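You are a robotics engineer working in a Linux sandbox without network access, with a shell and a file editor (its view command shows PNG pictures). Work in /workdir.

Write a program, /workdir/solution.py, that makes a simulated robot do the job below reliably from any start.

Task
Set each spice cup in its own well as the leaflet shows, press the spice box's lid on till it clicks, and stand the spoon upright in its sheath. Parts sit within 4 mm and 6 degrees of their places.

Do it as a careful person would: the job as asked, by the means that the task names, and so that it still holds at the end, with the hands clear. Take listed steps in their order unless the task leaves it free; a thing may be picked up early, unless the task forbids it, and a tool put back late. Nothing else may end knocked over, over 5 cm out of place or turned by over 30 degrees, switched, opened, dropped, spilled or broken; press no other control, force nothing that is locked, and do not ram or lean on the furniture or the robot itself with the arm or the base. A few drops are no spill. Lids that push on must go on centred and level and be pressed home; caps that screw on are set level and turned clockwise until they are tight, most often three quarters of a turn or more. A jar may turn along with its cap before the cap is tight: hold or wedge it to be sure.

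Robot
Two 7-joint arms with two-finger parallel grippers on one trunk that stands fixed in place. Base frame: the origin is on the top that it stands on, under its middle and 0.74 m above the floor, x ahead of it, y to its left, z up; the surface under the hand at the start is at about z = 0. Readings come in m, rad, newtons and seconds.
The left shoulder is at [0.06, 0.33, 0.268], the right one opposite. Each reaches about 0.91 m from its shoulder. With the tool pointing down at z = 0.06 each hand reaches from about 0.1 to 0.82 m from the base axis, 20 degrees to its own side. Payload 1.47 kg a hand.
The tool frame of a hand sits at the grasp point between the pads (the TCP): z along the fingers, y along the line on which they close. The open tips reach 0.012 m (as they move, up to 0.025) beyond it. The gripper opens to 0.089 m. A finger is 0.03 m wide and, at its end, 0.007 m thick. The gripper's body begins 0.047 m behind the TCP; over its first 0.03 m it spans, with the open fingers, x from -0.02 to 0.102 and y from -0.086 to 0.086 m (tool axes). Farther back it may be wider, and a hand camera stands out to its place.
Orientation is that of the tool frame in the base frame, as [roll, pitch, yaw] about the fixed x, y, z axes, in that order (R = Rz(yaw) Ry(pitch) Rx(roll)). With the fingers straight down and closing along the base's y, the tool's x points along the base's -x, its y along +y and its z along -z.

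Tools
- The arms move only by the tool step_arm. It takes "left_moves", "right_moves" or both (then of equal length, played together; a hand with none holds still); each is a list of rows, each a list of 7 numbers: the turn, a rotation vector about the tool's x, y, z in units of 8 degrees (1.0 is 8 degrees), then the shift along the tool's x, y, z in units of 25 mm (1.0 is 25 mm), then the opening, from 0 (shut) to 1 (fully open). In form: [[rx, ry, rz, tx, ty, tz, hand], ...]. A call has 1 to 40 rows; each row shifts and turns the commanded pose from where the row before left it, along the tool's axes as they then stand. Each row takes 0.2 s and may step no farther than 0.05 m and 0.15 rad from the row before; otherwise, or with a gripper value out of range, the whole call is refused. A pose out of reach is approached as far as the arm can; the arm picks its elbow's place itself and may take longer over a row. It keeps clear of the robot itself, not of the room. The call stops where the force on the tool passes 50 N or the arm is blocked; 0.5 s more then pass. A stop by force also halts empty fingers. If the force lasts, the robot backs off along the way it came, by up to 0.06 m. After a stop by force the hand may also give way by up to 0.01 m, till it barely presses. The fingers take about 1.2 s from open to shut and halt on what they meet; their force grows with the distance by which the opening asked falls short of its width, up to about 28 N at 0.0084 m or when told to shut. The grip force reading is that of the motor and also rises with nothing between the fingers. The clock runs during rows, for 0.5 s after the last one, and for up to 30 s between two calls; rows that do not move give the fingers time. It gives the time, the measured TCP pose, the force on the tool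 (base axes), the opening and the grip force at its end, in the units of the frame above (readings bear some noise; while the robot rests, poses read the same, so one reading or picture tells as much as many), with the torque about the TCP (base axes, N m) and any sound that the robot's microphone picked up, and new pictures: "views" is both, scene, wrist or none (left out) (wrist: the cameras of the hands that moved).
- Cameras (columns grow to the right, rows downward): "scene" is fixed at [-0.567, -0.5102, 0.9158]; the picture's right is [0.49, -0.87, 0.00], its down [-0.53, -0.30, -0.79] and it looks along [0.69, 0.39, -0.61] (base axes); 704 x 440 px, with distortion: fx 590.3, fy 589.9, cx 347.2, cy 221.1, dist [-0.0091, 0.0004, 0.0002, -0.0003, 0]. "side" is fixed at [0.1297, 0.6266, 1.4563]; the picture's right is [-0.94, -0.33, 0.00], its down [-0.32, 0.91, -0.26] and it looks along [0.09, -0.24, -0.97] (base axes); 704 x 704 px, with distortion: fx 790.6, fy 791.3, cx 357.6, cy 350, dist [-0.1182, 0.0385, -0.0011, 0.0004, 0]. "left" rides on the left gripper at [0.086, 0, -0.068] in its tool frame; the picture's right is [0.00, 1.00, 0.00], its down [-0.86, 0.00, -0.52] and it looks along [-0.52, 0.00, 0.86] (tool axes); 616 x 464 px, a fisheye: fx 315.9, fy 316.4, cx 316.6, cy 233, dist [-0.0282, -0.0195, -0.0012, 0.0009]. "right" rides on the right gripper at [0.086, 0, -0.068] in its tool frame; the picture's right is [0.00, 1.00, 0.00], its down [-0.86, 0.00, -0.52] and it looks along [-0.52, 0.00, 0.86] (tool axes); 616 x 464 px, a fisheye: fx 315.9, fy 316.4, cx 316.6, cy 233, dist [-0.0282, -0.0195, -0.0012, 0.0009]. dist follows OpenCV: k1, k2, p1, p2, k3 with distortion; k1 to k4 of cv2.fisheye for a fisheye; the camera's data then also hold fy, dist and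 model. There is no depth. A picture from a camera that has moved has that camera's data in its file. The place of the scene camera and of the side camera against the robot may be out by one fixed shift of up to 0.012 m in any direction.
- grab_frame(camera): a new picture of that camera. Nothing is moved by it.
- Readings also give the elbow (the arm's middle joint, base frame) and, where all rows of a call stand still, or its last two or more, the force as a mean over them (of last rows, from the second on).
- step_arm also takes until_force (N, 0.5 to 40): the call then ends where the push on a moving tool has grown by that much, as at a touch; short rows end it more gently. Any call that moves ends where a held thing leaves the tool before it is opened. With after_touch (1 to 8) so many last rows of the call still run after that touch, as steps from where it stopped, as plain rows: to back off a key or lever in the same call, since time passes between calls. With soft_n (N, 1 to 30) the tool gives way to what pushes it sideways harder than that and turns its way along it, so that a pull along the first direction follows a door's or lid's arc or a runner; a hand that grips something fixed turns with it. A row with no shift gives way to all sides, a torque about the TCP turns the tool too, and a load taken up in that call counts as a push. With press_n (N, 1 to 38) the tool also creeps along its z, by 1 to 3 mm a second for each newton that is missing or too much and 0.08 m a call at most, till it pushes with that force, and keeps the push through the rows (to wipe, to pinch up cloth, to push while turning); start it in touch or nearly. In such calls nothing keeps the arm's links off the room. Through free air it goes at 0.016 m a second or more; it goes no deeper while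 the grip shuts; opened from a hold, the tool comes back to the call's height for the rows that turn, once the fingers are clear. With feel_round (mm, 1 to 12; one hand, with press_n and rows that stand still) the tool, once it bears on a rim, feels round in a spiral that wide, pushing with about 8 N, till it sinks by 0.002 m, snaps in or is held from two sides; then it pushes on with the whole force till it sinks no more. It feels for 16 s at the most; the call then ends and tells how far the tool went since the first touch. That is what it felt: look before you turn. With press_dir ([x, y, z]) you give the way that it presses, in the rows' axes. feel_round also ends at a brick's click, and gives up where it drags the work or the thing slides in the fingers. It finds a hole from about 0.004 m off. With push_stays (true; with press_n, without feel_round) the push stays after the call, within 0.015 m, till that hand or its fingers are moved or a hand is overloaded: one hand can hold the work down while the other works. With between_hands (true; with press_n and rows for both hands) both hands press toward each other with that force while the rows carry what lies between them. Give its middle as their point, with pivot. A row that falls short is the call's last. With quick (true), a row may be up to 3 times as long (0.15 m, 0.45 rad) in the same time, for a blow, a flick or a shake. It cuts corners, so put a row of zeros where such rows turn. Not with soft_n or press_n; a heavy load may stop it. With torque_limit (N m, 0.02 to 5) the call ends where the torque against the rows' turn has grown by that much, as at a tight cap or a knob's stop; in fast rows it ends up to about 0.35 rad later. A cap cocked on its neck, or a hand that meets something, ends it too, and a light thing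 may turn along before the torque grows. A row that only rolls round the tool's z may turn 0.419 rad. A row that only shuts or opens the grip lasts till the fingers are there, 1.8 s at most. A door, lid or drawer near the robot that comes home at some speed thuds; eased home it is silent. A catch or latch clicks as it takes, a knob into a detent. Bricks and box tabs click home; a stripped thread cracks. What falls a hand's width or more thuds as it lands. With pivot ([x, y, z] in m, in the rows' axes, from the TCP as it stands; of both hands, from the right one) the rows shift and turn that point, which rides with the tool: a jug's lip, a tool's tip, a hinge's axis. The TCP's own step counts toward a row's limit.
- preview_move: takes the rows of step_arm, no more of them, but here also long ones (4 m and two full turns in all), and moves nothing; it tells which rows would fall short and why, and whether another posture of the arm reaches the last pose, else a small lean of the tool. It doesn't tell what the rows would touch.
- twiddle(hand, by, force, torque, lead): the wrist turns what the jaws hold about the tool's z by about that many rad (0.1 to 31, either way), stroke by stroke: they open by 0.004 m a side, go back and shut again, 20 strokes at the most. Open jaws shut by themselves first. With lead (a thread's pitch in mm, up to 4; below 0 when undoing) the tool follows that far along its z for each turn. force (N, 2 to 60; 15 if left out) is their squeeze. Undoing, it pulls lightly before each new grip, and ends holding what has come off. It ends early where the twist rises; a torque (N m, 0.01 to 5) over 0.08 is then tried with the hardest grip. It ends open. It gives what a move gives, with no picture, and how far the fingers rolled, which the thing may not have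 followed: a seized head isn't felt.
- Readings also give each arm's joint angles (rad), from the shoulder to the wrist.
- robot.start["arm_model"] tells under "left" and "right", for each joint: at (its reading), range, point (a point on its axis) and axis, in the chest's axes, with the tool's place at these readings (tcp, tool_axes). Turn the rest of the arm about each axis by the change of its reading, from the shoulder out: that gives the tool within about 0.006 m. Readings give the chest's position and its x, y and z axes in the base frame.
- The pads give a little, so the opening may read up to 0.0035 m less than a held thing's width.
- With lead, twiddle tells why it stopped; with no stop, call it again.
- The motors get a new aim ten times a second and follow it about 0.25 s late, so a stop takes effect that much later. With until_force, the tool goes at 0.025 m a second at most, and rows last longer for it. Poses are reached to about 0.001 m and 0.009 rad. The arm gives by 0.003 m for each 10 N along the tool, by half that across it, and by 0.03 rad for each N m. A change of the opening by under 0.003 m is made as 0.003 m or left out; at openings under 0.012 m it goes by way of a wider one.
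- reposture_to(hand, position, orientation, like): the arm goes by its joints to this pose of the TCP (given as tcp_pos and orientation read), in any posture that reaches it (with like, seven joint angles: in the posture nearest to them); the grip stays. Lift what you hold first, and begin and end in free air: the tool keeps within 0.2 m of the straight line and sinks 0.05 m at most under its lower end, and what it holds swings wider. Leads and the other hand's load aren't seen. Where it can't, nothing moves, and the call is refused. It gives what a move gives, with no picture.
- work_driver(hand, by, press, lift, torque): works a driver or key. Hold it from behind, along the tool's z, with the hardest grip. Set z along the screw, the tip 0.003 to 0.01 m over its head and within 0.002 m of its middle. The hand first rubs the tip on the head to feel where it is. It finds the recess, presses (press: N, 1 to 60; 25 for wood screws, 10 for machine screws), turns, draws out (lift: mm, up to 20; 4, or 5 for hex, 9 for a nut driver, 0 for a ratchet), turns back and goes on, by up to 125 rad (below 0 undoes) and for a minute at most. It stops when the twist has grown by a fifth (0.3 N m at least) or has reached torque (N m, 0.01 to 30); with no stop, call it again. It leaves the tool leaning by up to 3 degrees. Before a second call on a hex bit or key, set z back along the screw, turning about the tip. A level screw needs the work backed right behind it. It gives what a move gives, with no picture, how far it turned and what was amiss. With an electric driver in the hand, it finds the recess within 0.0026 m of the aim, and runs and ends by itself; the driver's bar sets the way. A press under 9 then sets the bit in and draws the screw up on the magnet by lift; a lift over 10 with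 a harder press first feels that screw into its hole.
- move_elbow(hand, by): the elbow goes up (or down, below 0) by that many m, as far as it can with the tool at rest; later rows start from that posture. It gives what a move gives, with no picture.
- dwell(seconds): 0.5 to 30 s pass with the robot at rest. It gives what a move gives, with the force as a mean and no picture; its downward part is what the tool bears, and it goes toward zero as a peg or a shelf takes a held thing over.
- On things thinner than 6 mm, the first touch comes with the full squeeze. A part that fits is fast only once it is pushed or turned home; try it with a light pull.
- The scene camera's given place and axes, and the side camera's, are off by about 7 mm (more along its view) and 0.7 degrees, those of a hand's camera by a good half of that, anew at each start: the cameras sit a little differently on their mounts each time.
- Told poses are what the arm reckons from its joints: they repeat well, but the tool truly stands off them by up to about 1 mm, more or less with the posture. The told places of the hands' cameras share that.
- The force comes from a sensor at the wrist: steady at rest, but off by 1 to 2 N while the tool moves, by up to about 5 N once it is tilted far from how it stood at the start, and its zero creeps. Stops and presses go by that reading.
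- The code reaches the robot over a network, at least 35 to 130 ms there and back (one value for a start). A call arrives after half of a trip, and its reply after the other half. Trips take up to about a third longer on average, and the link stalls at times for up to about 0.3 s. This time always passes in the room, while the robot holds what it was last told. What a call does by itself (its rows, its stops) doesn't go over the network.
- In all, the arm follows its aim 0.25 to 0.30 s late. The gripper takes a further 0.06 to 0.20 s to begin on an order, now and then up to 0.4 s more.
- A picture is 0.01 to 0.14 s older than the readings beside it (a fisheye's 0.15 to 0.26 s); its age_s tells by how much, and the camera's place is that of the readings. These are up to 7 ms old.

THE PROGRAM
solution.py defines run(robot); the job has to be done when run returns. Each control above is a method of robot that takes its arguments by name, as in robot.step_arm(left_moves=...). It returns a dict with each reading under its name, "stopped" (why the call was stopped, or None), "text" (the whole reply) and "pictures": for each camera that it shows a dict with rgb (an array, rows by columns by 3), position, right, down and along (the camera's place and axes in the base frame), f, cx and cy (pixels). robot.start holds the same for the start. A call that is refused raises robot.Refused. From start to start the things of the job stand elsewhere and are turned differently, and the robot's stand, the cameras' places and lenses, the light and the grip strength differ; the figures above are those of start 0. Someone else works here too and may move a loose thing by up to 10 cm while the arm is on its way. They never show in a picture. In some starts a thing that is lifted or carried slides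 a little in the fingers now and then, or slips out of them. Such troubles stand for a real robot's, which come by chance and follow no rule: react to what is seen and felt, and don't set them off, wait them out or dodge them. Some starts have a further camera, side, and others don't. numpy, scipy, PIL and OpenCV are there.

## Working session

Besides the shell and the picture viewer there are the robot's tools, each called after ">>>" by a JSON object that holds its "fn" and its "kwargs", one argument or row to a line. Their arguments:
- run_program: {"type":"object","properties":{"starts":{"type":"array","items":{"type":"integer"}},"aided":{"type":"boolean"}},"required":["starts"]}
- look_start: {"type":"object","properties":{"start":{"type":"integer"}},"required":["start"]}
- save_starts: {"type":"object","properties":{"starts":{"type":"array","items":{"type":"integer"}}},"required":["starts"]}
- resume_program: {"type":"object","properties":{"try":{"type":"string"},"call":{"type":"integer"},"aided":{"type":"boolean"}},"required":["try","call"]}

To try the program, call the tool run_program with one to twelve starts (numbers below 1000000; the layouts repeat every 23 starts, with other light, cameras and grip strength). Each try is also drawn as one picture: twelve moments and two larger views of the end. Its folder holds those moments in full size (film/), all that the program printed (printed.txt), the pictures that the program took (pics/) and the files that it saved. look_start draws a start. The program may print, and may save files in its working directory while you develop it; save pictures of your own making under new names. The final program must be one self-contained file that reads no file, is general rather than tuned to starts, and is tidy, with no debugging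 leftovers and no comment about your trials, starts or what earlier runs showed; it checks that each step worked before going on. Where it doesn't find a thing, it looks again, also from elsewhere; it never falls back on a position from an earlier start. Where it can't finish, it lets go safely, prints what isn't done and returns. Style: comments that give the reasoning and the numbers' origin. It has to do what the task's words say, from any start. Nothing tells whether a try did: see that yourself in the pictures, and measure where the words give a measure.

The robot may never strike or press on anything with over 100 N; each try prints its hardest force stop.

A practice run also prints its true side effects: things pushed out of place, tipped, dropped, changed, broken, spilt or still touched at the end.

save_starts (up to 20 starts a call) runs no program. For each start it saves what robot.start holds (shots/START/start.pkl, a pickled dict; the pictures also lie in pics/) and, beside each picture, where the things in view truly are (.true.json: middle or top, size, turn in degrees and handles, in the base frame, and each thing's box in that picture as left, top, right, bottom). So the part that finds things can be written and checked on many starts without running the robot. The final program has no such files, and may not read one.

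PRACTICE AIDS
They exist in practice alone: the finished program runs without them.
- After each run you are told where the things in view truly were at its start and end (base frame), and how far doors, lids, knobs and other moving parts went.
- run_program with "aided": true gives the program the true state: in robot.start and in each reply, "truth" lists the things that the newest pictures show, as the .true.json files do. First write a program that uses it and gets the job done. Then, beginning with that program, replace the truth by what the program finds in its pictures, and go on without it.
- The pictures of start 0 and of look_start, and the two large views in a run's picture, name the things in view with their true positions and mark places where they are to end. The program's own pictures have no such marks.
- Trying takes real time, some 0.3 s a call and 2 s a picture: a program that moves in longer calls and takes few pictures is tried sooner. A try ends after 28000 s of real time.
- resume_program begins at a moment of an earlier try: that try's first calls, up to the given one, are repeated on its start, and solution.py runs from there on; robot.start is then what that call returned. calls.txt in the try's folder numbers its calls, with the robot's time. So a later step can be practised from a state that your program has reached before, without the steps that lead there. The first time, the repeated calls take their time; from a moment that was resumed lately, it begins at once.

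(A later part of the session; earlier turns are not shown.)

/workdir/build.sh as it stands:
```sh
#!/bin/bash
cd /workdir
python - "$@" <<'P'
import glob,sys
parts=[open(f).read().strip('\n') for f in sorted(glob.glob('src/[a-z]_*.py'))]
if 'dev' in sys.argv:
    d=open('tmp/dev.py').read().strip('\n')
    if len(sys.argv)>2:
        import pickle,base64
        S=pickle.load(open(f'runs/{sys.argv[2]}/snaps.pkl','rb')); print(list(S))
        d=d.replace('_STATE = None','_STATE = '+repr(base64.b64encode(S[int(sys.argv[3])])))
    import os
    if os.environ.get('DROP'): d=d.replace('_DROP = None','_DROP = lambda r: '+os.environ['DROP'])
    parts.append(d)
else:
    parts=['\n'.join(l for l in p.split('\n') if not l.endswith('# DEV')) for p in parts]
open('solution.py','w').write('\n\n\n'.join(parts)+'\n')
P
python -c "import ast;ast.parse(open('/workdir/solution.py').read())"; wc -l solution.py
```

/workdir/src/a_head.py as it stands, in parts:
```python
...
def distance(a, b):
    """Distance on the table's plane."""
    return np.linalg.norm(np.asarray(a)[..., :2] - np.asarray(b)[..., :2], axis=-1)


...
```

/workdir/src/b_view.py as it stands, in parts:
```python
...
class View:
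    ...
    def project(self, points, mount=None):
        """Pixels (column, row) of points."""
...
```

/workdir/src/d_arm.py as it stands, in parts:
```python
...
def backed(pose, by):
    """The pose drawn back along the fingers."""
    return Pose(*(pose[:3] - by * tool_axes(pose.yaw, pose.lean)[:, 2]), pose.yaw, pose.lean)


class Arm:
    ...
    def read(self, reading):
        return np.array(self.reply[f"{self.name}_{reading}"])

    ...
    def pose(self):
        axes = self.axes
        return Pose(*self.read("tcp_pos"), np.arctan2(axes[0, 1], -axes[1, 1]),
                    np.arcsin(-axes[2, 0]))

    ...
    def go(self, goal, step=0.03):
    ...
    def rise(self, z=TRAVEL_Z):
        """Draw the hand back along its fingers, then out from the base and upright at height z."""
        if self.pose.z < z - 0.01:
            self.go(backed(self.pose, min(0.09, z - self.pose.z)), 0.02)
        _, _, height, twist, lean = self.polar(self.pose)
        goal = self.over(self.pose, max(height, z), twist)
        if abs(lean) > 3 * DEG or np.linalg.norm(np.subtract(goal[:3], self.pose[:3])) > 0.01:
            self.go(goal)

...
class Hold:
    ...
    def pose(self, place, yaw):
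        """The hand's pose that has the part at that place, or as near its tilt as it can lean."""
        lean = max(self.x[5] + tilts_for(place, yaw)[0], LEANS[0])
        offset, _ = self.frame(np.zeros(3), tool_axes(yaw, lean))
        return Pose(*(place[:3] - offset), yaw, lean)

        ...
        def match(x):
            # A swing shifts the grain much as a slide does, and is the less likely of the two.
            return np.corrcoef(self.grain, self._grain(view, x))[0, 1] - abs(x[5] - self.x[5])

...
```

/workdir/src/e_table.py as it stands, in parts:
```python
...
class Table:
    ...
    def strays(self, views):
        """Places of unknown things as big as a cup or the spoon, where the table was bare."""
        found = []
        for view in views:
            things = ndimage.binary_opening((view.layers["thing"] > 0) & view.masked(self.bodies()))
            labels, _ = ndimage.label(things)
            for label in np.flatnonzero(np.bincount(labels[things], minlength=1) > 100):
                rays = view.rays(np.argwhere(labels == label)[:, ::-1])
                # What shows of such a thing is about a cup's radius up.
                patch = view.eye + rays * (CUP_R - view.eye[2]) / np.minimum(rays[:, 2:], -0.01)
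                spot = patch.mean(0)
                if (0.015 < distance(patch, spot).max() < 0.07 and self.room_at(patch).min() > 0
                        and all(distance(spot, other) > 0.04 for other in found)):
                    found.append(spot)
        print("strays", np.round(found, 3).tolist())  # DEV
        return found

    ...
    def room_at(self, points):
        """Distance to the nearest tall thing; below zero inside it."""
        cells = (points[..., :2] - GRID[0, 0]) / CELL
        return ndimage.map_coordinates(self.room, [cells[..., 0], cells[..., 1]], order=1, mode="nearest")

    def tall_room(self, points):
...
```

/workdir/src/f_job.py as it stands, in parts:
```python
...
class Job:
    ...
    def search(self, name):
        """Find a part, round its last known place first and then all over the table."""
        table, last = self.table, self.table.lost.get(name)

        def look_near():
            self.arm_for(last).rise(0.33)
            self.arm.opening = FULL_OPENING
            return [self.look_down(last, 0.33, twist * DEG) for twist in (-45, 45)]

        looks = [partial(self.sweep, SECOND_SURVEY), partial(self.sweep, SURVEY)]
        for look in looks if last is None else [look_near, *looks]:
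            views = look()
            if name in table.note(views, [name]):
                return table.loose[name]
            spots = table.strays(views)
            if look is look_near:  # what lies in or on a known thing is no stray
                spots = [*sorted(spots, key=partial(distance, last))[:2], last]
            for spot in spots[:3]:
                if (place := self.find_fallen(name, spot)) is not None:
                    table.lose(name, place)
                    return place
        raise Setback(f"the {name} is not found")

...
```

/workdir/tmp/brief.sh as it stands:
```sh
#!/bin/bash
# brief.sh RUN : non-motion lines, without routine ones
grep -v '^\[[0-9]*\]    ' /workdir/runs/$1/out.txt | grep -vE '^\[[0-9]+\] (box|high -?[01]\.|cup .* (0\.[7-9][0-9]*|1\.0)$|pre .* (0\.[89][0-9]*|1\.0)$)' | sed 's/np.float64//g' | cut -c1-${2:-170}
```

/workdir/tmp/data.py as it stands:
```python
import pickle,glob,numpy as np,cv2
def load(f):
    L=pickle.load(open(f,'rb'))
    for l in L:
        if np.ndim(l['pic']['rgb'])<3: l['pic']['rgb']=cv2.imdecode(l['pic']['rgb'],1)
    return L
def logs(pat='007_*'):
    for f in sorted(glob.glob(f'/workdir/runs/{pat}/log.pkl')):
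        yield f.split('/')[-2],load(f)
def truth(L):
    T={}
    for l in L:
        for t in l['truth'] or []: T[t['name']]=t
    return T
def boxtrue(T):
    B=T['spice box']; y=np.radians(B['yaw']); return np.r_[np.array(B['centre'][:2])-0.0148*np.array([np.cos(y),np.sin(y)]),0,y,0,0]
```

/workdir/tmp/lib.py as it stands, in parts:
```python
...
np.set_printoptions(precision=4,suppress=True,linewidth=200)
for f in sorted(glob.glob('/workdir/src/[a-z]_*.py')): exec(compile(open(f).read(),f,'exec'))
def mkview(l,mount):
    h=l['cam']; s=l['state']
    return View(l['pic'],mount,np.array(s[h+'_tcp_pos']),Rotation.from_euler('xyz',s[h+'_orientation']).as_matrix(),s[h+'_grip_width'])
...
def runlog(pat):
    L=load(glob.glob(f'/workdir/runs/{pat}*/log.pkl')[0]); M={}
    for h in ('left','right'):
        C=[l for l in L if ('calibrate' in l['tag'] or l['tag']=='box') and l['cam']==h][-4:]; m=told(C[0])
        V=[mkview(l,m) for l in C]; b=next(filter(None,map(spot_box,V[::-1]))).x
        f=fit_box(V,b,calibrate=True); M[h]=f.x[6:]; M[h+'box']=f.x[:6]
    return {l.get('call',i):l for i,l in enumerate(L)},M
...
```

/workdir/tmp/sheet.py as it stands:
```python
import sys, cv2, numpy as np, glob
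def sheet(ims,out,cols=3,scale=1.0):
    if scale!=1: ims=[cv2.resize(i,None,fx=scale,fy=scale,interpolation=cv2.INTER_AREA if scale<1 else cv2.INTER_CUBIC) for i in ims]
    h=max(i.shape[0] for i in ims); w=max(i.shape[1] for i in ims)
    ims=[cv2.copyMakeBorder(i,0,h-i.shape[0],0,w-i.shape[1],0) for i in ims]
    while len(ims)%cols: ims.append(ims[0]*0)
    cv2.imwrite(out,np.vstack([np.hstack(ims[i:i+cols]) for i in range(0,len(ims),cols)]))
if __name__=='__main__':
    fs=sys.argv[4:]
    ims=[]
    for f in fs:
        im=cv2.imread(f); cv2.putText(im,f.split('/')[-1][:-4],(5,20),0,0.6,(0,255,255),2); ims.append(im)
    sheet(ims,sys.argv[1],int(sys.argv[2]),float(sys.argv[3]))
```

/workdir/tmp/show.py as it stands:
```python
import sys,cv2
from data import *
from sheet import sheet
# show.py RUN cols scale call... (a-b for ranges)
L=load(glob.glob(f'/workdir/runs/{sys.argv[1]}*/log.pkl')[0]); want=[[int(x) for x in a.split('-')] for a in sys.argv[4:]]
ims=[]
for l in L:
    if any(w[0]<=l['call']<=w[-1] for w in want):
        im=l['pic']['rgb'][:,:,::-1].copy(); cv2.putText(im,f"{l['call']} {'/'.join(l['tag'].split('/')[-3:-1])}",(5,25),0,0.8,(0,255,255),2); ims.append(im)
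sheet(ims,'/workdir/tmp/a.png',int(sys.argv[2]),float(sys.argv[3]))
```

```bash
cd /workdir && tmp/brief.sh 019_start18 200 | head -40
```

```text
[277] STEP 8
[283] strays [[0.375, -0.128, 0.026]]
[283] detour [ 1.    -0.01   0.036]
[289] detour [ 0.037 -0.046  0.034]
[296] lying cup [((0.14), (1.0), 31), ((0.17), (1.0), 35), ((0.16), (1.0), 131), ((0.17), (1.0), 207), ((0.17), (1.0), 212), ((0.2), (1.0), 214)]
[296] fallen cup []
[297] detour [0.035 0.007 0.07 ]
[310] lying cup [((0.0), (1.0), 21), ((0.25), (0.77), 34), ((0.15), (0.85), 180), ((0.0), (1.0), 192), ((0.0), (1.0), 266), ((0.0), (1.0), 275)]
[310] fallen cup []
[333] strays [[-0.281, -0.055, 0.026], [0.069, -0.262, 0.026]]
[344] lying cup [((0.32), (0.53), -13), ((0.3), (0.54), 150), ((0.32), (0.53), 171), ((0.28), (0.52), 192), ((0.22), (0.52), 207), ((0.29), (0.56), 332)]
[344] fallen cup []
[354] lying cup [((0.69), (0.38), 14), ((0.7), (0.38), 15), ((0.47), (0.48), 167), ((0.55), (0.09), 215), ((0.56), (0.09), 220), ((0.69), (0.39), 372)]
[354] fallen cup []
[375] strays []
[375] Setback: the coriander is not found.
[375] STEP 8
[381] strays [[0.375, -0.127, 0.026]]
[381] detour [ 1.    -0.01   0.036]
[386] detour [ 0.036 -0.031  0.034]
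[393] lying cup [((0.1), (1.0), 28), ((0.11), (1.0), 28), ((0.15), (1.0), 130), ((0.18), (1.0), 208), ((0.17), (1.0), 213), ((0.19), (1.0), 213)]
[393] fallen cup [((0.28), (1.0), 56)]
[394] detour [0.033 0.007 0.07 ]
[407] lying cup [((0.0), (1.0), 29), ((0.0), (1.0), 87), ((0.0), (1.0), 85), ((0.0), (1.0), 202), ((0.4), (0.43), 203), ((0.0), (1.0), 277)]
[407] fallen cup []
[429] strays [[-0.282, -0.053, 0.026], [0.067, -0.261, 0.026]]
[441] lying cup [((0.34), (0.52), -7), ((0.31), (0.53), 149), ((0.29), (0.52), 171), ((0.23), (0.52), 194), ((0.22), (0.52), 208), ((0.3), (0.55), 336)]
[441] fallen cup []
[451] lying cup [((0.71), (0.38), 14), ((0.83), (0.12), 109), ((0.44), (0.09), 188), ((0.58), (0.11), 216), ((0.57), (0.1), 219), ((0.71), (0.38), 373)]
[451] fallen cup []
[473] strays [[-0.224, -0.154, 0.026]]
[482] lying cup [((0.43), (0.54), -2), ((0.43), (0.54), 19), ((0.43), (0.57), 174), ((0.45), (0.59), 207), ((0.46), (0.6), 209), ((0.4), (0.56), 337)]
[482] fallen cup []
[482] Setback: the coriander is not found.
[482] STEP 8
[488] strays [[0.374, -0.127, 0.026]]
[488] detour [ 1.    -0.01   0.036]
[494] detour [ 0.035 -0.029  0.035]
[501] lying cup [((0.16), (1.0), 32), ((0.14), (1.0), 31), ((0.13), (1.0), 128), ((0.17), (1.0), 206), ((0.21), (1.0), 216), ((0.18), (1.0), 208)]
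[501] fallen cup []
```

```bash
cd /workdir && grep -n "Setback\|MOVED\|chosen\|cup cor" runs/019_start18/out.txt | cut -c1-150; cd tmp && python show.py 019_start18 3 0.6 278-310
```

```text
114:[375] Setback: the coriander is not found.
239:[482] Setback: the coriander is not found.
366:[591] Setback: the coriander is not found.
493:[699] MOVED fallen coriander [0.9455 0.363  0.0275] 38 0.7
504:[707] Setback: the coriander is not found.
507:[708] Setback: the left arm fell short.
510:[709] Setback: the left arm fell short.
```

View /workdir/tmp/a.png

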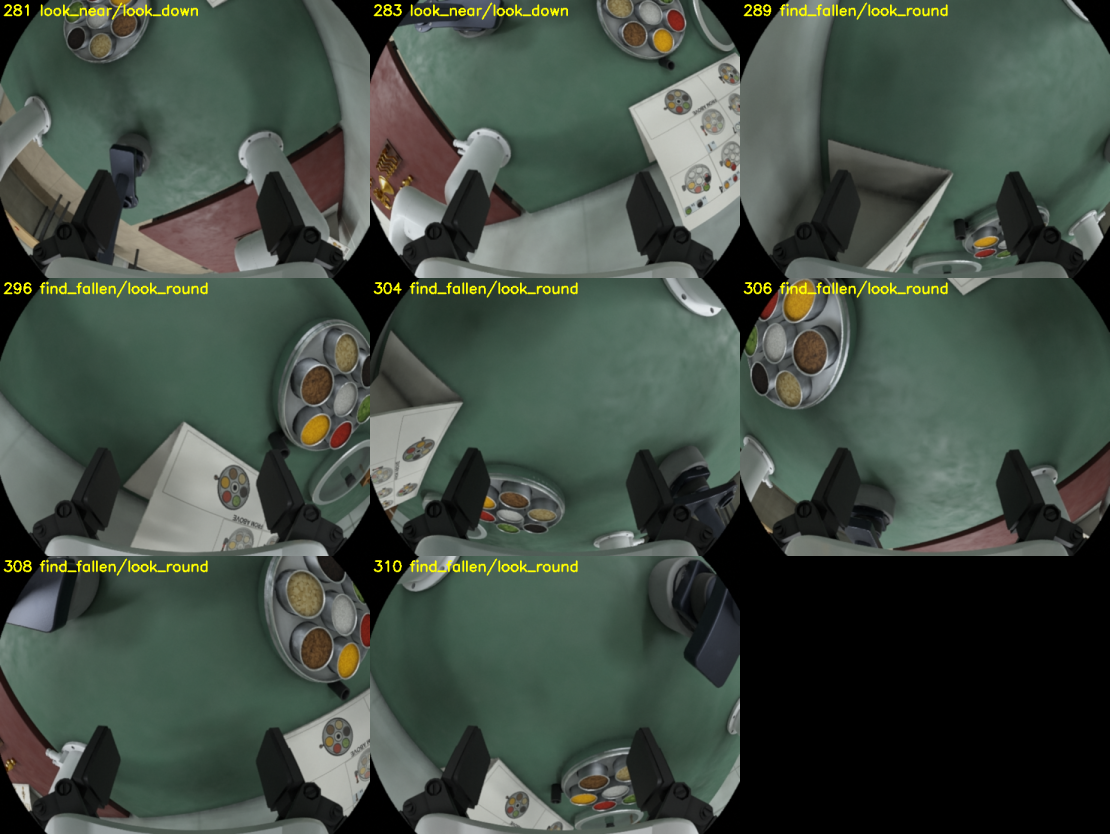

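```bash
cd /workdir && head -8 runs/019_start18/out.txt | cut -c1-220; sed -n 274,282p runs/019_start18/calls.txt; sed -n 495,512p runs/019_start18/out.txt | cut -c1-200
```

```text
[277] STEP 8
[278]    seat_cup/fetch/search/look_near/rise/go r t=498.8 p=[0.2531, 0.0759, 0.1943] w=0.0517 F=[1.2, 0.0, 0.1] J=[0.9, -0.0, 0.3, 2.2, 0.0, 1.0, 0.9]  
[279]    seat_cup/fetch/search/look_near/rise/go r t=500.4 p=[0.2535, 0.0755, 0.3294] w=0.0511 F=[1.2, 0.0, -0.1] J=[0.9, -0.1, 0.3, 1.9, 0.0, 1.4, 0.9]  
[280]    seat_cup/fetch/search/look_near/look_down/travel/go r t=502.0 p=[0.2146, -0.1095, 0.33] w=0.0887 F=[1.3, -0.3, 0.1] J=[0.9, -0.7, 0.1, 2.4, 0.0, 1.5, 0.7]  
[281]    seat_cup/fetch/search/look_near/look_down/look r t=502.8 p=[0.2148, -0.1092, 0.3301] w=0.0887 F=[1.1, -0.2, 0.0] J=[0.9, -0.7, 0.1, 2.4, 0.0, 1.5, 0.7]  
[282]    seat_cup/fetch/search/look_near/look_down/travel/go r t=506.2 p=[0.1968, -0.0982, 0.3305] w=0.0887 F=[1.3, 0.0, 0.2] J=[1.3, -0.7, -0.2, 2.4, -0.1, 1.5, -0.6]  
[283]    seat_cup/fetch/search/look_near/look_down/look r t=507.0 p=[0.1969, -0.0984, 0.3304] w=0.0887 F=[1.4, -0.2, 0.4] J=[1.3, -0.7, -0.2, 2.4, -0.1, 1.5, -0.6]  
[283] strays [[0.375, -0.128, 0.026]]
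274 491.7 s step_arm
275 492.5 s step_arm
276 494.0 s step_arm
277 497.2 s step_arm
278 498.8 s step_arm
279 500.4 s step_arm
280 502.0 s step_arm
281 502.8 s step_arm
282 506.2 s step_arm
[701]    seat_cup/fetch/search/find_fallen/look_round/look l t=1399.9 p=[0.7524, 0.3149, 0.15] w=0.0887 F=[-0.8, 0.2, 0.5] J=[0.1, 0.9, -0.3, 0.9, 0.2, 1.3, -2.2]  
[702]    seat_cup/fetch/search/find_fallen/look_round/travel/go l t=1402.2 p=[0.7521, 0.3142, 0.1499] w=0.0887 F=[-0.5, 0.6, 0.2] J=[0.2, 1.0, -0.4, 0.9, 0.3, 1.4, -1.3]  
[703]    seat_cup/fetch/search/find_fallen/look_round/look l t=1403.0 p=[0.7521, 0.3143, 0.1499] w=0.0887 F=[-0.5, 0.4, 0.5] J=[0.2, 1.0, -0.4, 0.9, 0.3, 1.4, -1.3]  
[704]    seat_cup/fetch/search/find_fallen/look_round/travel/go l t=1405.2 p=[0.7519, 0.3439, 0.1494] w=0.0887 F=[-0.5, -0.1, 0.8] J=[0.2, 1.0, -0.5, 0.9, 0.4, 1.4, -0.4]  
[705]    seat_cup/fetch/search/find_fallen/look_round/look l t=1406.0 p=[0.7519, 0.3438, 0.1494] w=0.0887 F=[-0.6, 0.3, 0.8] J=[0.2, 1.0, -0.5, 0.9, 0.4, 1.4, -0.4]  
[706]    seat_cup/fetch/search/find_fallen/look_round/travel/go l t=1408.5 p=[0.7504, 0.3837, 0.1504] w=0.0887 F=[-0.6, 0.1, 1.1] J=[0.2, 1.0, -0.7, 0.9, 0.6, 1.4, 0.5]  
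[707]    seat_cup/fetch/search/find_fallen/look_round/look l t=1409.3 p=[0.7501, 0.3835, 0.1503] w=0.0887 F=[-0.6, 0.3, 0.6] J=[0.2, 1.0, -0.7, 0.9, 0.6, 1.4, 0.5]  
[707] lying cup [(np.float64(0.06), np.float64(0.87), -14), (np.float64(0.23), np.float64(0.83), 194), (np.float64(0.27), np.float64(0.86), 200), (np.float64(0.27), np.float64(0.86), 203), (np.float64
[707] fallen cup []
[707] Setback: the coriander is not found.
[707] STEP 8
[708]    seat_cup/fetch/search/look_near/arm_for/use/park/rise/go l t=1411.7 p=[0.7494, 0.3835, 0.2252] w=0.0887 F=[-0.5, 0.1, 0.4] J=[0.0, 1.1, -0.6, 0.4, 0.5, 1.7, 0.6]  
[708] Setback: the left arm fell short.
[708] STEP 8
[709]    seat_cup/fetch/search/look_near/arm_for/use/park/rise/go l t=1412.6 p=[0.7466, 0.3836, 0.2334] w=0.0887 F=[-0.7, 0.3, 0.6] J=[0.0, 1.1, -0.6, 0.4, 0.5, 1.7, 0.6]  
[709] Setback: the left arm fell short.
[709] Not done: setting the coriander in its well; pressing the lid on; standing the spoon in its sheath
[710]    park/rise/go l t=1413.4 p=[0.7464, 0.3837, 0.2366] w=0.0887 F=[-0.5, 0.4, 0.5] J=[0.0, 1.1, -0.6, 0.4, 0.5, 1.7, 0.6]  
```

```bash
cd /workdir && cat > tmp/ed.py <<'E'
def sub(p,a,b,n=1):
    s=open(p).read(); assert s.count(a)>=1,(p,a); open(p,'w').write(s.replace(a,b) if n==0 else s.replace(a,b,n))
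def between(p,a,b,new):
    s=open(p).read(); i=s.index(a); j=s.index(b,i); open(p,'w').write(s[:i]+new+s[j:])
H,V,C,D,T,J=['/workdir/src/'+n+'.py' for n in 'a_head b_view c_find d_arm e_table f_job'.split()]
E
PYTHONPATH=tmp python - <<'E'
from ed import *
sub(D,'''        if self.pose.z < z - 0.01:
            self.go(backed(self.pose, min(0.09, z - self.pose.z)), 0.02)
''','''        if self.pose.z < 0.13:
            self.go(backed(self.pose, min(0.09, 0.14 - self.pose.z)), 0.02)
''')
sub(T,'''            labels, _ = ndimage.label(things)
            for label in np.flatnonzero(np.bincount(labels[things], minlength=1) > 100):
''','''            labels, _ = ndimage.label(things)
            sizes = np.bincount(labels.ravel(), things.ravel())
            sizes[labels[~ndimage.binary_erosion(view.clear, iterations=2)]] = 0  # these go on unseen
            for label in np.flatnonzero(sizes > 100):
''')
sub(T,'''        return ndimage.map_coordinates(self.room, [cells[..., 0], cells[..., 1]], order=1, mode="nearest")
''','''        return ndimage.map_coordinates(self.room, [cells[..., 0], cells[..., 1]], order=1)
''')
sub(J,'''            spots = table.strays(views)
            if look is look_near:  # what lies in or on a known thing is no stray
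                spots = [*sorted(spots, key=partial(distance, last))[:2], last]
            for spot in spots[:3]:
''','''            spots = [spot for spot in table.strays(views)
                     if any(distance(spot, arm.shoulder) < 0.7 for arm in self.arms)][:3]
            if look is look_near:  # what lies in or on a known thing is no stray
                spots = [*sorted(spots, key=partial(distance, last)), last, table.box]
            for spot in spots:
''')
E
DROP='{n:[(r.uniform(0,.5),r.uniform(-40,40),r.uniform(-40,40),0,0)] for n in ("salt","turmeric","cardamom")}' ./build.sh dev
```

```text
1749 solution.py
```

>>> {"fn": "run_program", "kwargs": {
  "starts": [1,2,3,5],
  "aided": true
}}

```text
start 1: the program ran to its end; ended at 823 s after 386 calls; force stops 0; side effects: none; picture: runs/020_start1/film.png
truly, at the start (base frame, m): spice box middle [0.381, 0.142, 0.02], turned -150.0 degrees; salt cup middle [0.72, 0.487, 0.021], turned 152.0 degrees; turmeric cup middle [0.158, 0.044, 0.021], turned -5.0 degrees; chilli cup middle [0.244, 0.322, 0.021], turned -137.0 degrees; cardamom cup middle [0.42, 0.373, 0.021], turned 173.0 degrees; mustard seed cup middle [0.145, 0.16, 0.021], turned 138.0 degrees; coriander cup middle [0.11, -0.194, 0.021], turned 172.0 degrees; cumin cup middle [0.206, 0.238, 0.021], turned -25.0 degrees; spice spoon middle [0.51, 0.496, 0.055], turned -98.0 degrees; spice box lid middle [0.598, 0.3, 0.027], turned -135.0 degrees; leaflet middle [0.593, -0.042, 0.133], turned -135.0 degrees; spoon stand middle [0.51, 0.496, 0.014], turned -98.0 degrees
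truly, at the end (base frame, m): 
cpu 71 [384] Not done: setting the salt in its well; setting the ch 6 setbacks

start 2: the program ran to its end; ended at 835 s after 441 calls; force stops 0; side effects: none; picture: runs/020_start2/film.png
truly, at the start (base frame, m): spice box middle [0.336, 0.124, 0.02], turned -135.0 degrees; salt cup middle [0.284, 0.368, 0.021], turned -55.0 degrees; turmeric cup middle [0.129, -0.135, 0.021], turned 45.0 degrees; chilli cup middle [0.2, 0.276, 0.021], turned -43.0 degrees; cardamom cup middle [0.638, 0.519, 0.021], turned -67.0 degrees; mustard seed cup middle [0.497, 0.07, 0.021], turned 87.0 degrees; coriander cup middle [0.23, -0.105, 0.021], turned 104.0 degrees; cumin cup middle [0.114, 0.105, 0.021], turned 101.0 degrees; spice spoon middle [0.479, 0.428, 0.055], turned -170.0 degrees; spice box lid middle [0.576, 0.252, 0.027], turned -136.0 degrees; leaflet middle [0.558, -0.077, 0.133], turned -135.0 degrees; spoon stand middle [0.479, 0.428, 0.014], turned -170.0 degrees
truly, at the end (base frame, m): spice box middle [0.336, 0.124, 0.02], turned -135.0 degrees; salt cup middle [0.347, 0.135, 0.025], turned 18.0 degrees; turmeric cup middle [0.301, 0.09, 0.025], turned 15.0 degrees; chilli cup middle [0.364, 0.072, 0.025], turned -89.0 degrees; cardamom cup middle [0.409, 0.117, 0.025], turned 118.0 degrees; mustard seed cup middle [0.392, 0.18, 0.025], turned 123.0 degrees; coriander cup middle [0.331, 0.196, 0.025], turned 153.0 degrees; cumin cup middle [0.285, 0.151, 0.025], turned 144.0 degrees; spice spoon middle [0.26, 0.049, 0.055], turned -124.0 degrees; spice box lid middle [0.347, 0.134, 0.049], turned -172.0 degrees; second socket switch middle [0.281, -0.493, 0.407], turned to -7.0 degrees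 (shut -7.0, open 7.0); leaflet middle [0.558, -0.077, 0.133], turned -135.0 degrees; spoon stand middle [0.463, 0.424, 0.014], turned -174.0 degrees
truly, parts that move: second socket switch turns from -7 (shut) to 7 (open) degrees: -7 at the start, -7 to -7 on the way, -7 at the end
cpu 37  3 setbacks

start 3: the program ran to its end; ended at 1791 s after 832 calls; force stops 0; side effects: none; picture: runs/020_start3/film.png
truly, at the start (base frame, m): spice box middle [0.391, 0.157, 0.02], turned -136.0 degrees; salt cup middle [0.661, 0.573, 0.021], turned -11.0 degrees; turmeric cup middle [0.16, -0.003, 0.021], turned 152.0 degrees; chilli cup middle [0.179, 0.094, 0.021], turned 69.0 degrees; cardamom cup middle [0.263, 0.268, 0.021], turned -120.0 degrees; mustard seed cup middle [0.247, -0.089, 0.021], turned 174.0 degrees; coriander cup middle [0.098, 0.149, 0.021], turned -41.0 degrees; cumin cup middle [0.301, -0.006, 0.021], turned -53.0 degrees; spice spoon middle [0.713, 0.437, 0.055], turned -164.0 degrees; spice box lid middle [0.598, 0.301, 0.027], turned -135.0 degrees; leaflet middle [0.653, 0.035, 0.133], turned -135.0 degrees
truly, at the end (base frame, m): spice box middle [0.391, 0.157, 0.02], turned -136.0 degrees; salt cup middle [0.402, 0.167, 0.025], turned -51.0 degrees; turmeric cup middle [0.356, 0.123, 0.025], turned -143.0 degrees; chilli cup middle [0.418, 0.105, 0.025], turned 44.0 degrees; cardamom cup middle [0.211, 0.138, 0.021], turned 67.0 degrees; mustard seed cup middle [0.448, 0.211, 0.025], turned 176.0 degrees; coriander cup middle [0.098, 0.149, 0.021], turned -41.0 degrees; cumin cup middle [0.301, -0.006, 0.021], turned -53.0 degrees; spice spoon middle [0.713, 0.437, 0.055], turned -164.0 degrees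; spice box lid middle [0.598, 0.301, 0.027], turned -135.0 degrees; second socket switch middle [0.316, -0.458, 0.407], turned to -7.0 degrees (shut -7.0, open 7.0)
truly, parts that move: second socket switch turns from -7 (shut) to 7 (open) degrees: -7 at the start, -7 to -7 on the way, -7 at the end
cpu 103 [829] Not done: setting the cardamom in its well; setting th 8 setbacks

start 5: the program ran to its end; ended at 1173 s after 529 calls; force stops 0; side effects: none; picture: runs/020_start5/film.png
truly, at the start (base frame, m): spice box middle [0.419, 0.118, 0.02], turned -138.0 degrees; salt cup middle [0.527, 0.517, 0.021], turned 85.0 degrees; turmeric cup middle [0.203, 0.071, 0.021], turned -65.0 degrees; chilli cup middle [0.398, 0.373, 0.021], turned -124.0 degrees; cardamom cup middle [0.274, 0.458, 0.021], turned 152.0 degrees; mustard seed cup middle [0.327, -0.075, 0.021], turned -25.0 degrees; coriander cup middle [0.314, 0.261, 0.021], turned -140.0 degrees; cumin cup middle [0.233, 0.161, 0.021], turned -144.0 degrees; spice spoon middle [0.602, 0.48, 0.055], turned -116.0 degrees; spice box lid middle [0.716, 0.353, 0.027], turned 128.0 degrees; leaflet middle [0.593, -0.042, 0.133], turned -135.0 degrees; spoon stand middle [0.602, 0.48, 0.014], turned -116.0 degrees
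truly, at the end (base frame, m): 
cpu 94 [526] Not done: setting the salt in its well; setting the ch 6 setbacks
```

```bash
cd /workdir && cat > tmp/brief.sh <<'E'
#!/bin/bash
# brief.sh RUN [width] : non-motion lines, without routine ones
grep -v '^\[[0-9]*\]    ' /workdir/runs/$1/out.txt | grep -vE '^\[[0-9]+\] (box|STEP|high -?[01]\.|cup .* (0\.[7-9][0-9]*|1\.0)$|pre .* (0\.[89][0-9]*|1\.0)$|fallen cup \[\]|chosen 0\.[0-2])' | sed -E 's/np.float64\(([^)]*)\)/\1/g' | python3 -c "
import sys,re
for l in sys.stdin:
    l=l.rstrip()
    m=re.match(r'(\[\d+\] (lying|fallen) \w+) (\[\(.*)',l)
    if m: l=m.group(1)+' '+str(sorted(eval(m.group(3)),reverse=True)[:3])
    print(l[:${2:-150}])"
E
for s in 1 2 5; do echo == $s; tmp/brief.sh 020_start$s | head -32; done; echo == 3;  tmp/brief.sh 020_start3 | head -50
```

```text
== 1
[54] MOVED DROP salt 0.22 -26 17 0 0
[57] Setback: the salt slipped out of the fingers.
[62] strays [[0.761, 0.475, 0.026]]
[70] lying cup [(0.0, 0.0, 310), (0.0, 0.0, 254), (0.0, 0.0, 163)]
[70] fallen cup [(0.14, 2.38, 41), (0.0, 1.0, 79)]
[80] lying cup [(0.0, 0.0, 300), (0.0, 0.0, 240), (0.0, 0.0, 180)]
[80] fallen cup [(0.09, 2.0, 47)]
[103] strays [[0.763, 0.47, 0.026]]
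[123] strays [[0.768, 0.463, 0.026]]
[123] Setback: the salt is not found.
[127] strays [[0.761, 0.475, 0.026]]
[135] lying cup [(0.0, 0.0, 307), (0.0, 0.0, 226), (0.0, 0.0, 182)]
[135] fallen cup [(0.16, 2.11, 33), (0.0, 1.0, 76)]
[145] lying cup [(0.0, 0.0, 300), (0.0, 0.0, 240), (0.0, 0.0, 180)]
[145] fallen cup [(0.07, 2.0, 58)]
[168] strays [[0.763, 0.469, 0.026]]
[189] strays [[0.769, 0.463, 0.026]]
[189] Setback: the salt is not found.
[193] strays [[0.761, 0.474, 0.026]]
[201] lying cup [(0.0, 0.0, 313), (0.0, 0.0, 235), (0.0, 0.0, 181)]
[201] fallen cup [(0.18, 2.34, 39), (0.0, 1.0, 77)]
[211] lying cup [(0.0, 0.0, 300), (0.0, 0.0, 240), (0.0, 0.0, 180)]
[211] fallen cup [(0.1, 2.0, 53)]
[234] strays [[0.763, 0.47, 0.026]]
[254] strays [[0.768, 0.463, 0.026]]
[254] Setback: the salt is not found.
[258] strays [[0.761, 0.475, 0.026]]
[266] lying cup [(0.0, 0.0, 310), (0.0, 0.0, 232), (0.0, 0.0, 181)]
[266] fallen cup [(0.0, 1.0, 77)]
[276] lying cup [(0.0, 0.0, 300), (0.0, 0.0, 240), (0.0, 0.0, 180)]
[276] fallen cup [(0.07, 2.0, 48)]
[299] strays [[0.763, 0.47, 0.026]]
== 2
[54] MOVED DROP salt 0.39 37 25 0 0
[57] Setback: the salt slipped out of the fingers.
[62] strays [[0.363, 0.26, 0.026]]
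[70] lying cup [(0.74, 0.61, 266), (0.74, 0.61, 265), (0.73, 0.6, 264)]
[70] MOVED fallen salt [0.3634 0.2581 0.026 ] 90 0.74
[79] lying cup [(0.73, 0.8, 268), (0.69, 0.78, 266), (0.64, 0.94, 75)]
[79] MOVED fallen salt [0.3629 0.2569 0.026 ] 90 0.73
[83] chosen 2.6 -85 25 0.0 0.07
[95] high 3.1
[123] chosen 0.43 0 15 0.0 0.07
[165] chosen 0.34 0 5 0.0 0.07
[173] chosen 0.39 -30 5 -0.0006119421706919274 0.07
[192] MOVED DROP turmeric 0.02 22 0 0 0
[195] Setback: the turmeric slipped out of the fingers.
[225] chosen 0.37 30 0 0.0 0.07
[255] MOVED DROP cardamom 0.05 30 33 0 0
[258] Setback: the cardamom slipped out of the fingers.
[263] strays [[0.753, 0.47, 0.026], [0.315, 0.248, 0.026]]
[271] lying cup [(0.0, 0.0, 290), (0.0, 0.0, 248), (0.0, 0.0, 191)]
[280] lying cup [(0.69, 0.83, 23), (0.0, 1.0, 325), (0.0, 1.0, 242)]
[280] MOVED fallen cardamom [0.7516 0.468  0.026 ] 90 0.69
[288] lying cup [(0.71, 1.0, 205), (0.71, 1.0, 204), (0.71, 1.0, 196)]
[288] MOVED fallen cardamom [0.7531 0.4695 0.026 ] 90 0.71
[291] chosen 2.84 -165 25 0.0 0.07
[303] high 25.1
[311] MOVED cardamom
[393] hold lid [ 1.3 -0.4  0.1  0.  -2.6 -1.9] 0.7
[395] hold lid [-0.  -0.3  0.1  0.  -3.2 -3.7] 0.73
[403] lid [ 0.6 -0.2 -0.5  0.   0.1  5.5] 0.8949771689497716
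[407] press 20 snap -0.0011000000000000038
[411] lid [ 0.   0.  -1.7  0.   1.5  6.3] 0.8977777777777778
[416] stand [0.46241593 0.42468205 0.         3.26420809 0.         0.        ] 0.9525571056957244
== 5
[53] MOVED DROP salt 0.04 -12 -30 0 0
[56] Setback: the salt slipped out of the fingers.
[61] strays [[0.493, 0.586, 0.026]]
[69] lying cup [(0.61, 1.0, 343), (0.61, 1.0, -8), (0.59, 1.0, 264)]
[69] fallen cup [(0.46, 2.0, 85), (0.33, 4.0, 3), (0.3, 4.0, 1)]
[79] lying cup [(0.0, 0.01, 358), (0.0, 0.01, 206), (0.0, 0.01, -26)]
[79] fallen cup [(0.48, 3.83, 3), (0.47, 3.83, 3), (0.4, 2.0, 107)]
[89] lying cup [(0.0, 0.0, 300), (0.0, 0.0, 240), (0.0, 0.0, 180)]
[89] fallen cup [(0.24, 0.72, 79)]
[112] strays [[0.511, 0.576, 0.026]]
[121] lying cup [(0.62, 1.0, 340), (0.62, 1.0, -13), (0.6, 1.0, 257)]
[121] fallen cup [(0.43, 2.0, 84), (0.38, 2.0, 87), (0.32, 4.0, 1)]
[142] strays [[0.497, 0.58, 0.026]]
[150] lying cup [(0.6, 1.0, 346), (0.6, 1.0, 260), (0.6, 1.0, 68)]
[150] fallen cup [(0.32, 4.0, 3), (0.31, 4.0, 1), (0.28, 3.0, 86)]
[150] Setback: the salt is not found.
[155] strays [[0.493, 0.585, 0.026]]
[163] lying cup [(0.61, 1.0, 346), (0.61, 1.0, -2), (0.59, 1.0, 262)]
[163] fallen cup [(0.48, 2.0, 86), (0.4, 3.0, 82), (0.39, 2.0, 85)]
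[173] lying cup [(0.0, 0.01, 359), (0.0, 0.01, 256), (0.0, 0.01, 16)]
[173] fallen cup [(0.46, 3.79, 1), (0.44, 2.0, 106), (0.4, 3.83, 4)]
[183] lying cup [(0.0, 0.0, 300), (0.0, 0.0, 240), (0.0, 0.0, 180)]
[206] strays [[0.511, 0.577, 0.026]]
[215] lying cup [(0.62, 1.0, 340), (0.62, 1.0, -18), (0.59, 1.0, 257)]
[215] fallen cup [(0.45, 2.0, 81), (0.39, 2.0, 85), (0.3, 4.0, 2)]
[236] strays [[0.497, 0.58, 0.026]]
[244] lying cup [(0.61, 1.0, 345), (0.61, 1.0, -6), (0.6, 1.0, 258)]
[244] fallen cup [(0.33, 3.0, 85), (0.31, 4.0, 3)]
[244] Setback: the salt is not found.
[249] strays [[0.493, 0.585, 0.026]]
[257] lying cup [(0.6, 1.0, 351), (0.6, 1.0, 262), (0.6, 1.0, -2)]
[257] fallen cup [(0.43, 2.0, 87)]
== 3
[53] MOVED DROP salt 0.11 35 -31 0 0
[56] Setback: the salt slipped out of the fingers.
[61] strays [[0.584, 0.574, 0.026]]
[69] lying cup [(0.61, 1.0, 336), (0.6, 1.0, 253), (0.6, 1.0, -12)]
[69] fallen cup [(0.45, 2.0, 84), (0.35, 3.0, 84), (0.28, 3.0, 81)]
[79] lying cup [(0.66, 0.97, 109), (0.61, 0.99, 203), (0.0, 1.0, 241)]
[79] MOVED fallen salt [0.5907 0.568  0.026 ] 90 0.66
[87] lying cup [(0.71, 1.0, 284), (0.71, 1.0, 279), (0.7, 1.0, 287)]
[87] MOVED fallen salt [0.5891 0.5716 0.026 ] 90 0.71
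[91] chosen 2.57 -110 25 0.0 0.07
[103] high 5.1
[112] MOVED salt
[117] strays [[0.827, 0.897, 0.026], [0.586, 0.573, 0.026]]
[125] lying cup [(0.76, 1.0, 29), (0.75, 1.0, 26), (0.75, 1.0, 26)]
[125] MOVED fallen salt [0.5881 0.5722 0.026 ] 90 0.76
[133] lying cup [(0.72, 1.0, 26), (0.72, 1.0, 26), (0.58, 1.0, 219)]
[133] MOVED fallen salt [0.5882 0.5716 0.026 ] 90 0.72
[139] chosen 3.18 0 15 0.0 0.07
[150] high 5.3
[210] MOVED DROP turmeric 0.05 18 -18 0 0
[213] Setback: the turmeric slipped out of the fingers.
[220] strays [[0.167, 0.135, 0.026]]
[228] lying cup [(0.66, 0.93, 142), (0.66, 0.93, 140), (0.66, 0.93, 137)]
[228] MOVED fallen turmeric [0.1652 0.1251 0.026 ] 90 0.66
[237] lying cup [(0.74, 0.8, 304), (0.73, 0.8, 313), (0.71, 0.79, -37)]
[237] MOVED fallen turmeric [0.1637 0.1285 0.026 ] 90 0.74
[241] chosen 2.39 10 25 0.0 0.07
[252] high 4.0
[261] MOVED turmeric
[266] strays [[0.182, 0.056, 0.026]]
[274] lying cup [(0.78, 1.0, 237), (0.78, 1.0, 236), (0.58, 1.0, 58)]
[274] MOVED fallen turmeric [0.182  0.0566 0.026 ] 90 0.78
[283] lying cup [(0.79, 1.0, 236), (0.79, 1.0, 235), (0.57, 1.0, 45)]
[283] MOVED fallen turmeric [0.1818 0.0563 0.026 ] 90 0.79
[287] chosen 2.48 -60 25 0.0 0.07
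[299] high 2.0
[360] MOVED DROP cardamom 0.14 -11 27 0 0
[363] Setback: the cardamom slipped out of the fingers.
[368] strays [[0.206, 0.137, 0.026]]
[376] lying cup [(0.63, 1.0, -16), (0.62, 1.0, 336), (0.62, 1.0, 163)]
[385] lying cup [(0.0, 0.0, 320), (0.0, 0.0, 237), (0.0, 0.0, 153)]
[395] lying cup [(0.0, 0.0, 300), (0.0, 0.0, 240), (0.0, 0.0, 180)]
[418] strays [[0.207, 0.147, 0.026]]
[427] lying cup [(0.64, 1.0, 330), (0.63, 1.0, -23), (0.62, 1.0, 157)]
[448] strays [[0.205, 0.141, 0.026]]
[456] lying cup [(0.63, 1.0, 335), (0.63, 1.0, 156), (0.63, 1.0, 155)]
[456] Setback: the cardamom is not found.
[461] strays [[0.206, 0.138, 0.026]]
[469] lying cup [(0.64, 1.0, 142), (0.62, 1.0, 335), (0.62, 1.0, 157)]
[478] lying cup [(0.0, 0.0, 266), (0.0, 0.0, 234), (0.0, 0.0, 153)]
```

```bash
cd /workdir/tmp && cat > fal.py <<'E'
# fal.py RUN name calls... : zoomed crops round the true place of a part
import sys
from lib import *
ims=[]
for spec in sys.argv[1:]:
    run,name,rng=spec.split(':'); a,b=map(int,rng.split('-'))
    L,M=runlog(run); last=None
    for c,l in L.items():
        t=[t for t in l['truth'] or [] if t['name'].startswith(name)]
        if t: last=t[0]
        if a<=c<=b and last:
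            v=mkview(l,M[l['cam']]); u=v.project(np.array(last['centre'])).astype(int); r=50
            u=np.clip(u,0,[615,463]); im=np.pad(v.picture['rgb'][:,:,::-1],((r,r),(r,r),(0,0)))[u[1]:u[1]+2*r,u[0]:u[0]+2*r]
            im=cv2.resize(im,None,fx=2,fy=2,interpolation=cv2.INTER_CUBIC); cv2.putText(im,f"{run[4:]} {c} t{last.get('tilt')}",(3,15),0,.5,(0,255,255),1); ims.append(im)
            if t: T=t[0]
    print(spec,T['centre'],T.get('tilt'))
sheet(ims,'/workdir/tmp/a.png',6,1.0)
E
python fal.py 020_start1:salt:58-70 020_start5:salt:57-69 020_start3:salt:57-87 020_start3:turm:214-237 020_start3:card:364-376 020_start2:card:259-288
```

```text
Traceback (most recent call last):
  File "/workdir/tmp/fal.py", line 16, in <module>
    print(spec,T['centre'],T.get('tilt'))
               ^
NameError: name 'T' is not defined. Did you mean: 't'?
```

View /workdir/tmp/a.png

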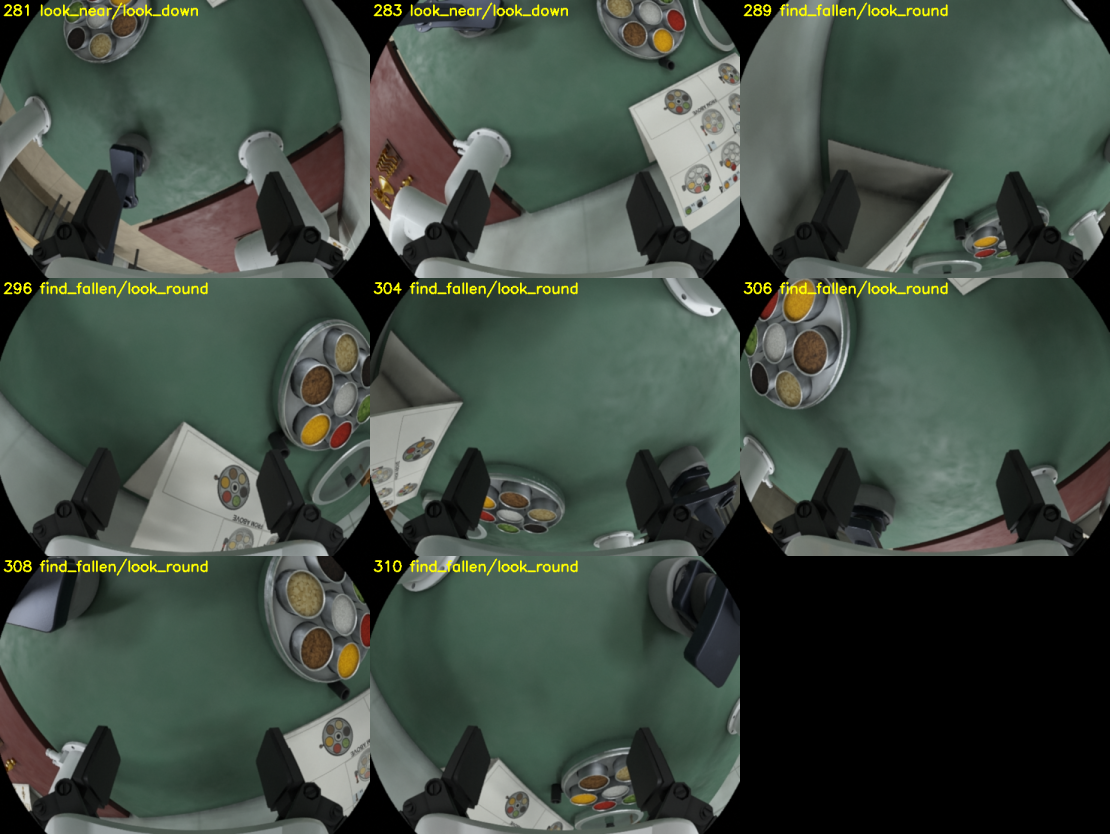

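```bash
cd /workdir/tmp && python - <<'E'
from data import *
for run in ('020_start1','020_start5'):
    L=pickle.load(open(f'/workdir/runs/{run}/log.pkl','rb'))
    for l in L:
        if 50<l['call']<72: print(l['call'],[(t['name'],t['centre'],t.get('tilt')) for t in l['truth'] or [] if 'salt' in t['name']],len(l['truth'] or []))
E
python show.py 020_start1 3 0.6 53-70; cp a.png b.png; python show.py 020_start5 3 0.6 57-69; python -c "
import cv2,numpy as np
cv2.imwrite('a.png',np.vstack([cv2.imread('b.png'),cv2.imread('a.png')]))"
```

```text
53 [('salt cup', [0.72, 0.488, 0.021], 0)] 13
60 [] 0
62 [] 0
64 [] 0
66 [] 0
68 [] 0
70 [] 0
52 [('salt cup', [0.527, 0.517, 0.021], 0)] 12
59 [] 0
61 [] 0
63 [] 0
65 [] 0
67 [] 0
69 [] 0
```

View /workdir/tmp/a.png

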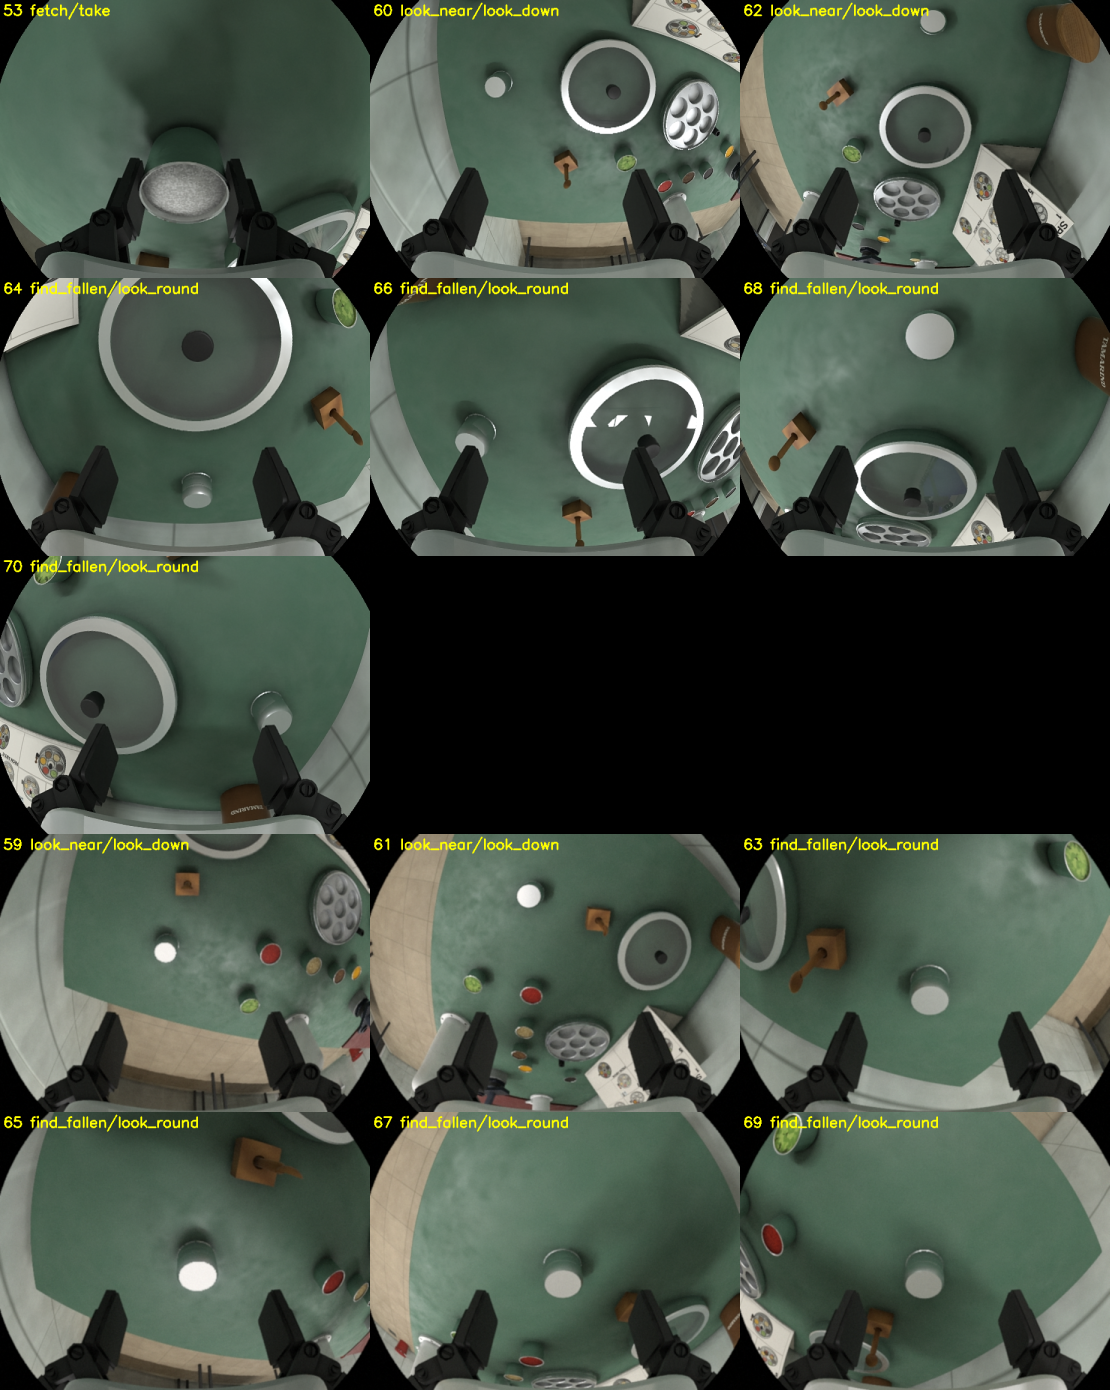

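```bash
cd /workdir/tmp && python fal.py 020_start3:salt:57-87 020_start3:salt:92-125 020_start3:turm:221-237 020_start3:turm:242-268 020_start2:card:264-311
```

```text
020_start3:salt:57-87 [0.591, 0.569, 0.021] 180
020_start3:salt:92-125 [0.589, 0.572, 0.026] 88
020_start3:turm:221-237 [0.589, 0.572, 0.026] 88
020_start3:turm:242-268 [0.183, 0.055, 0.026] 88
020_start2:card:264-311 [0.58, 0.485, 0.021] 0
```

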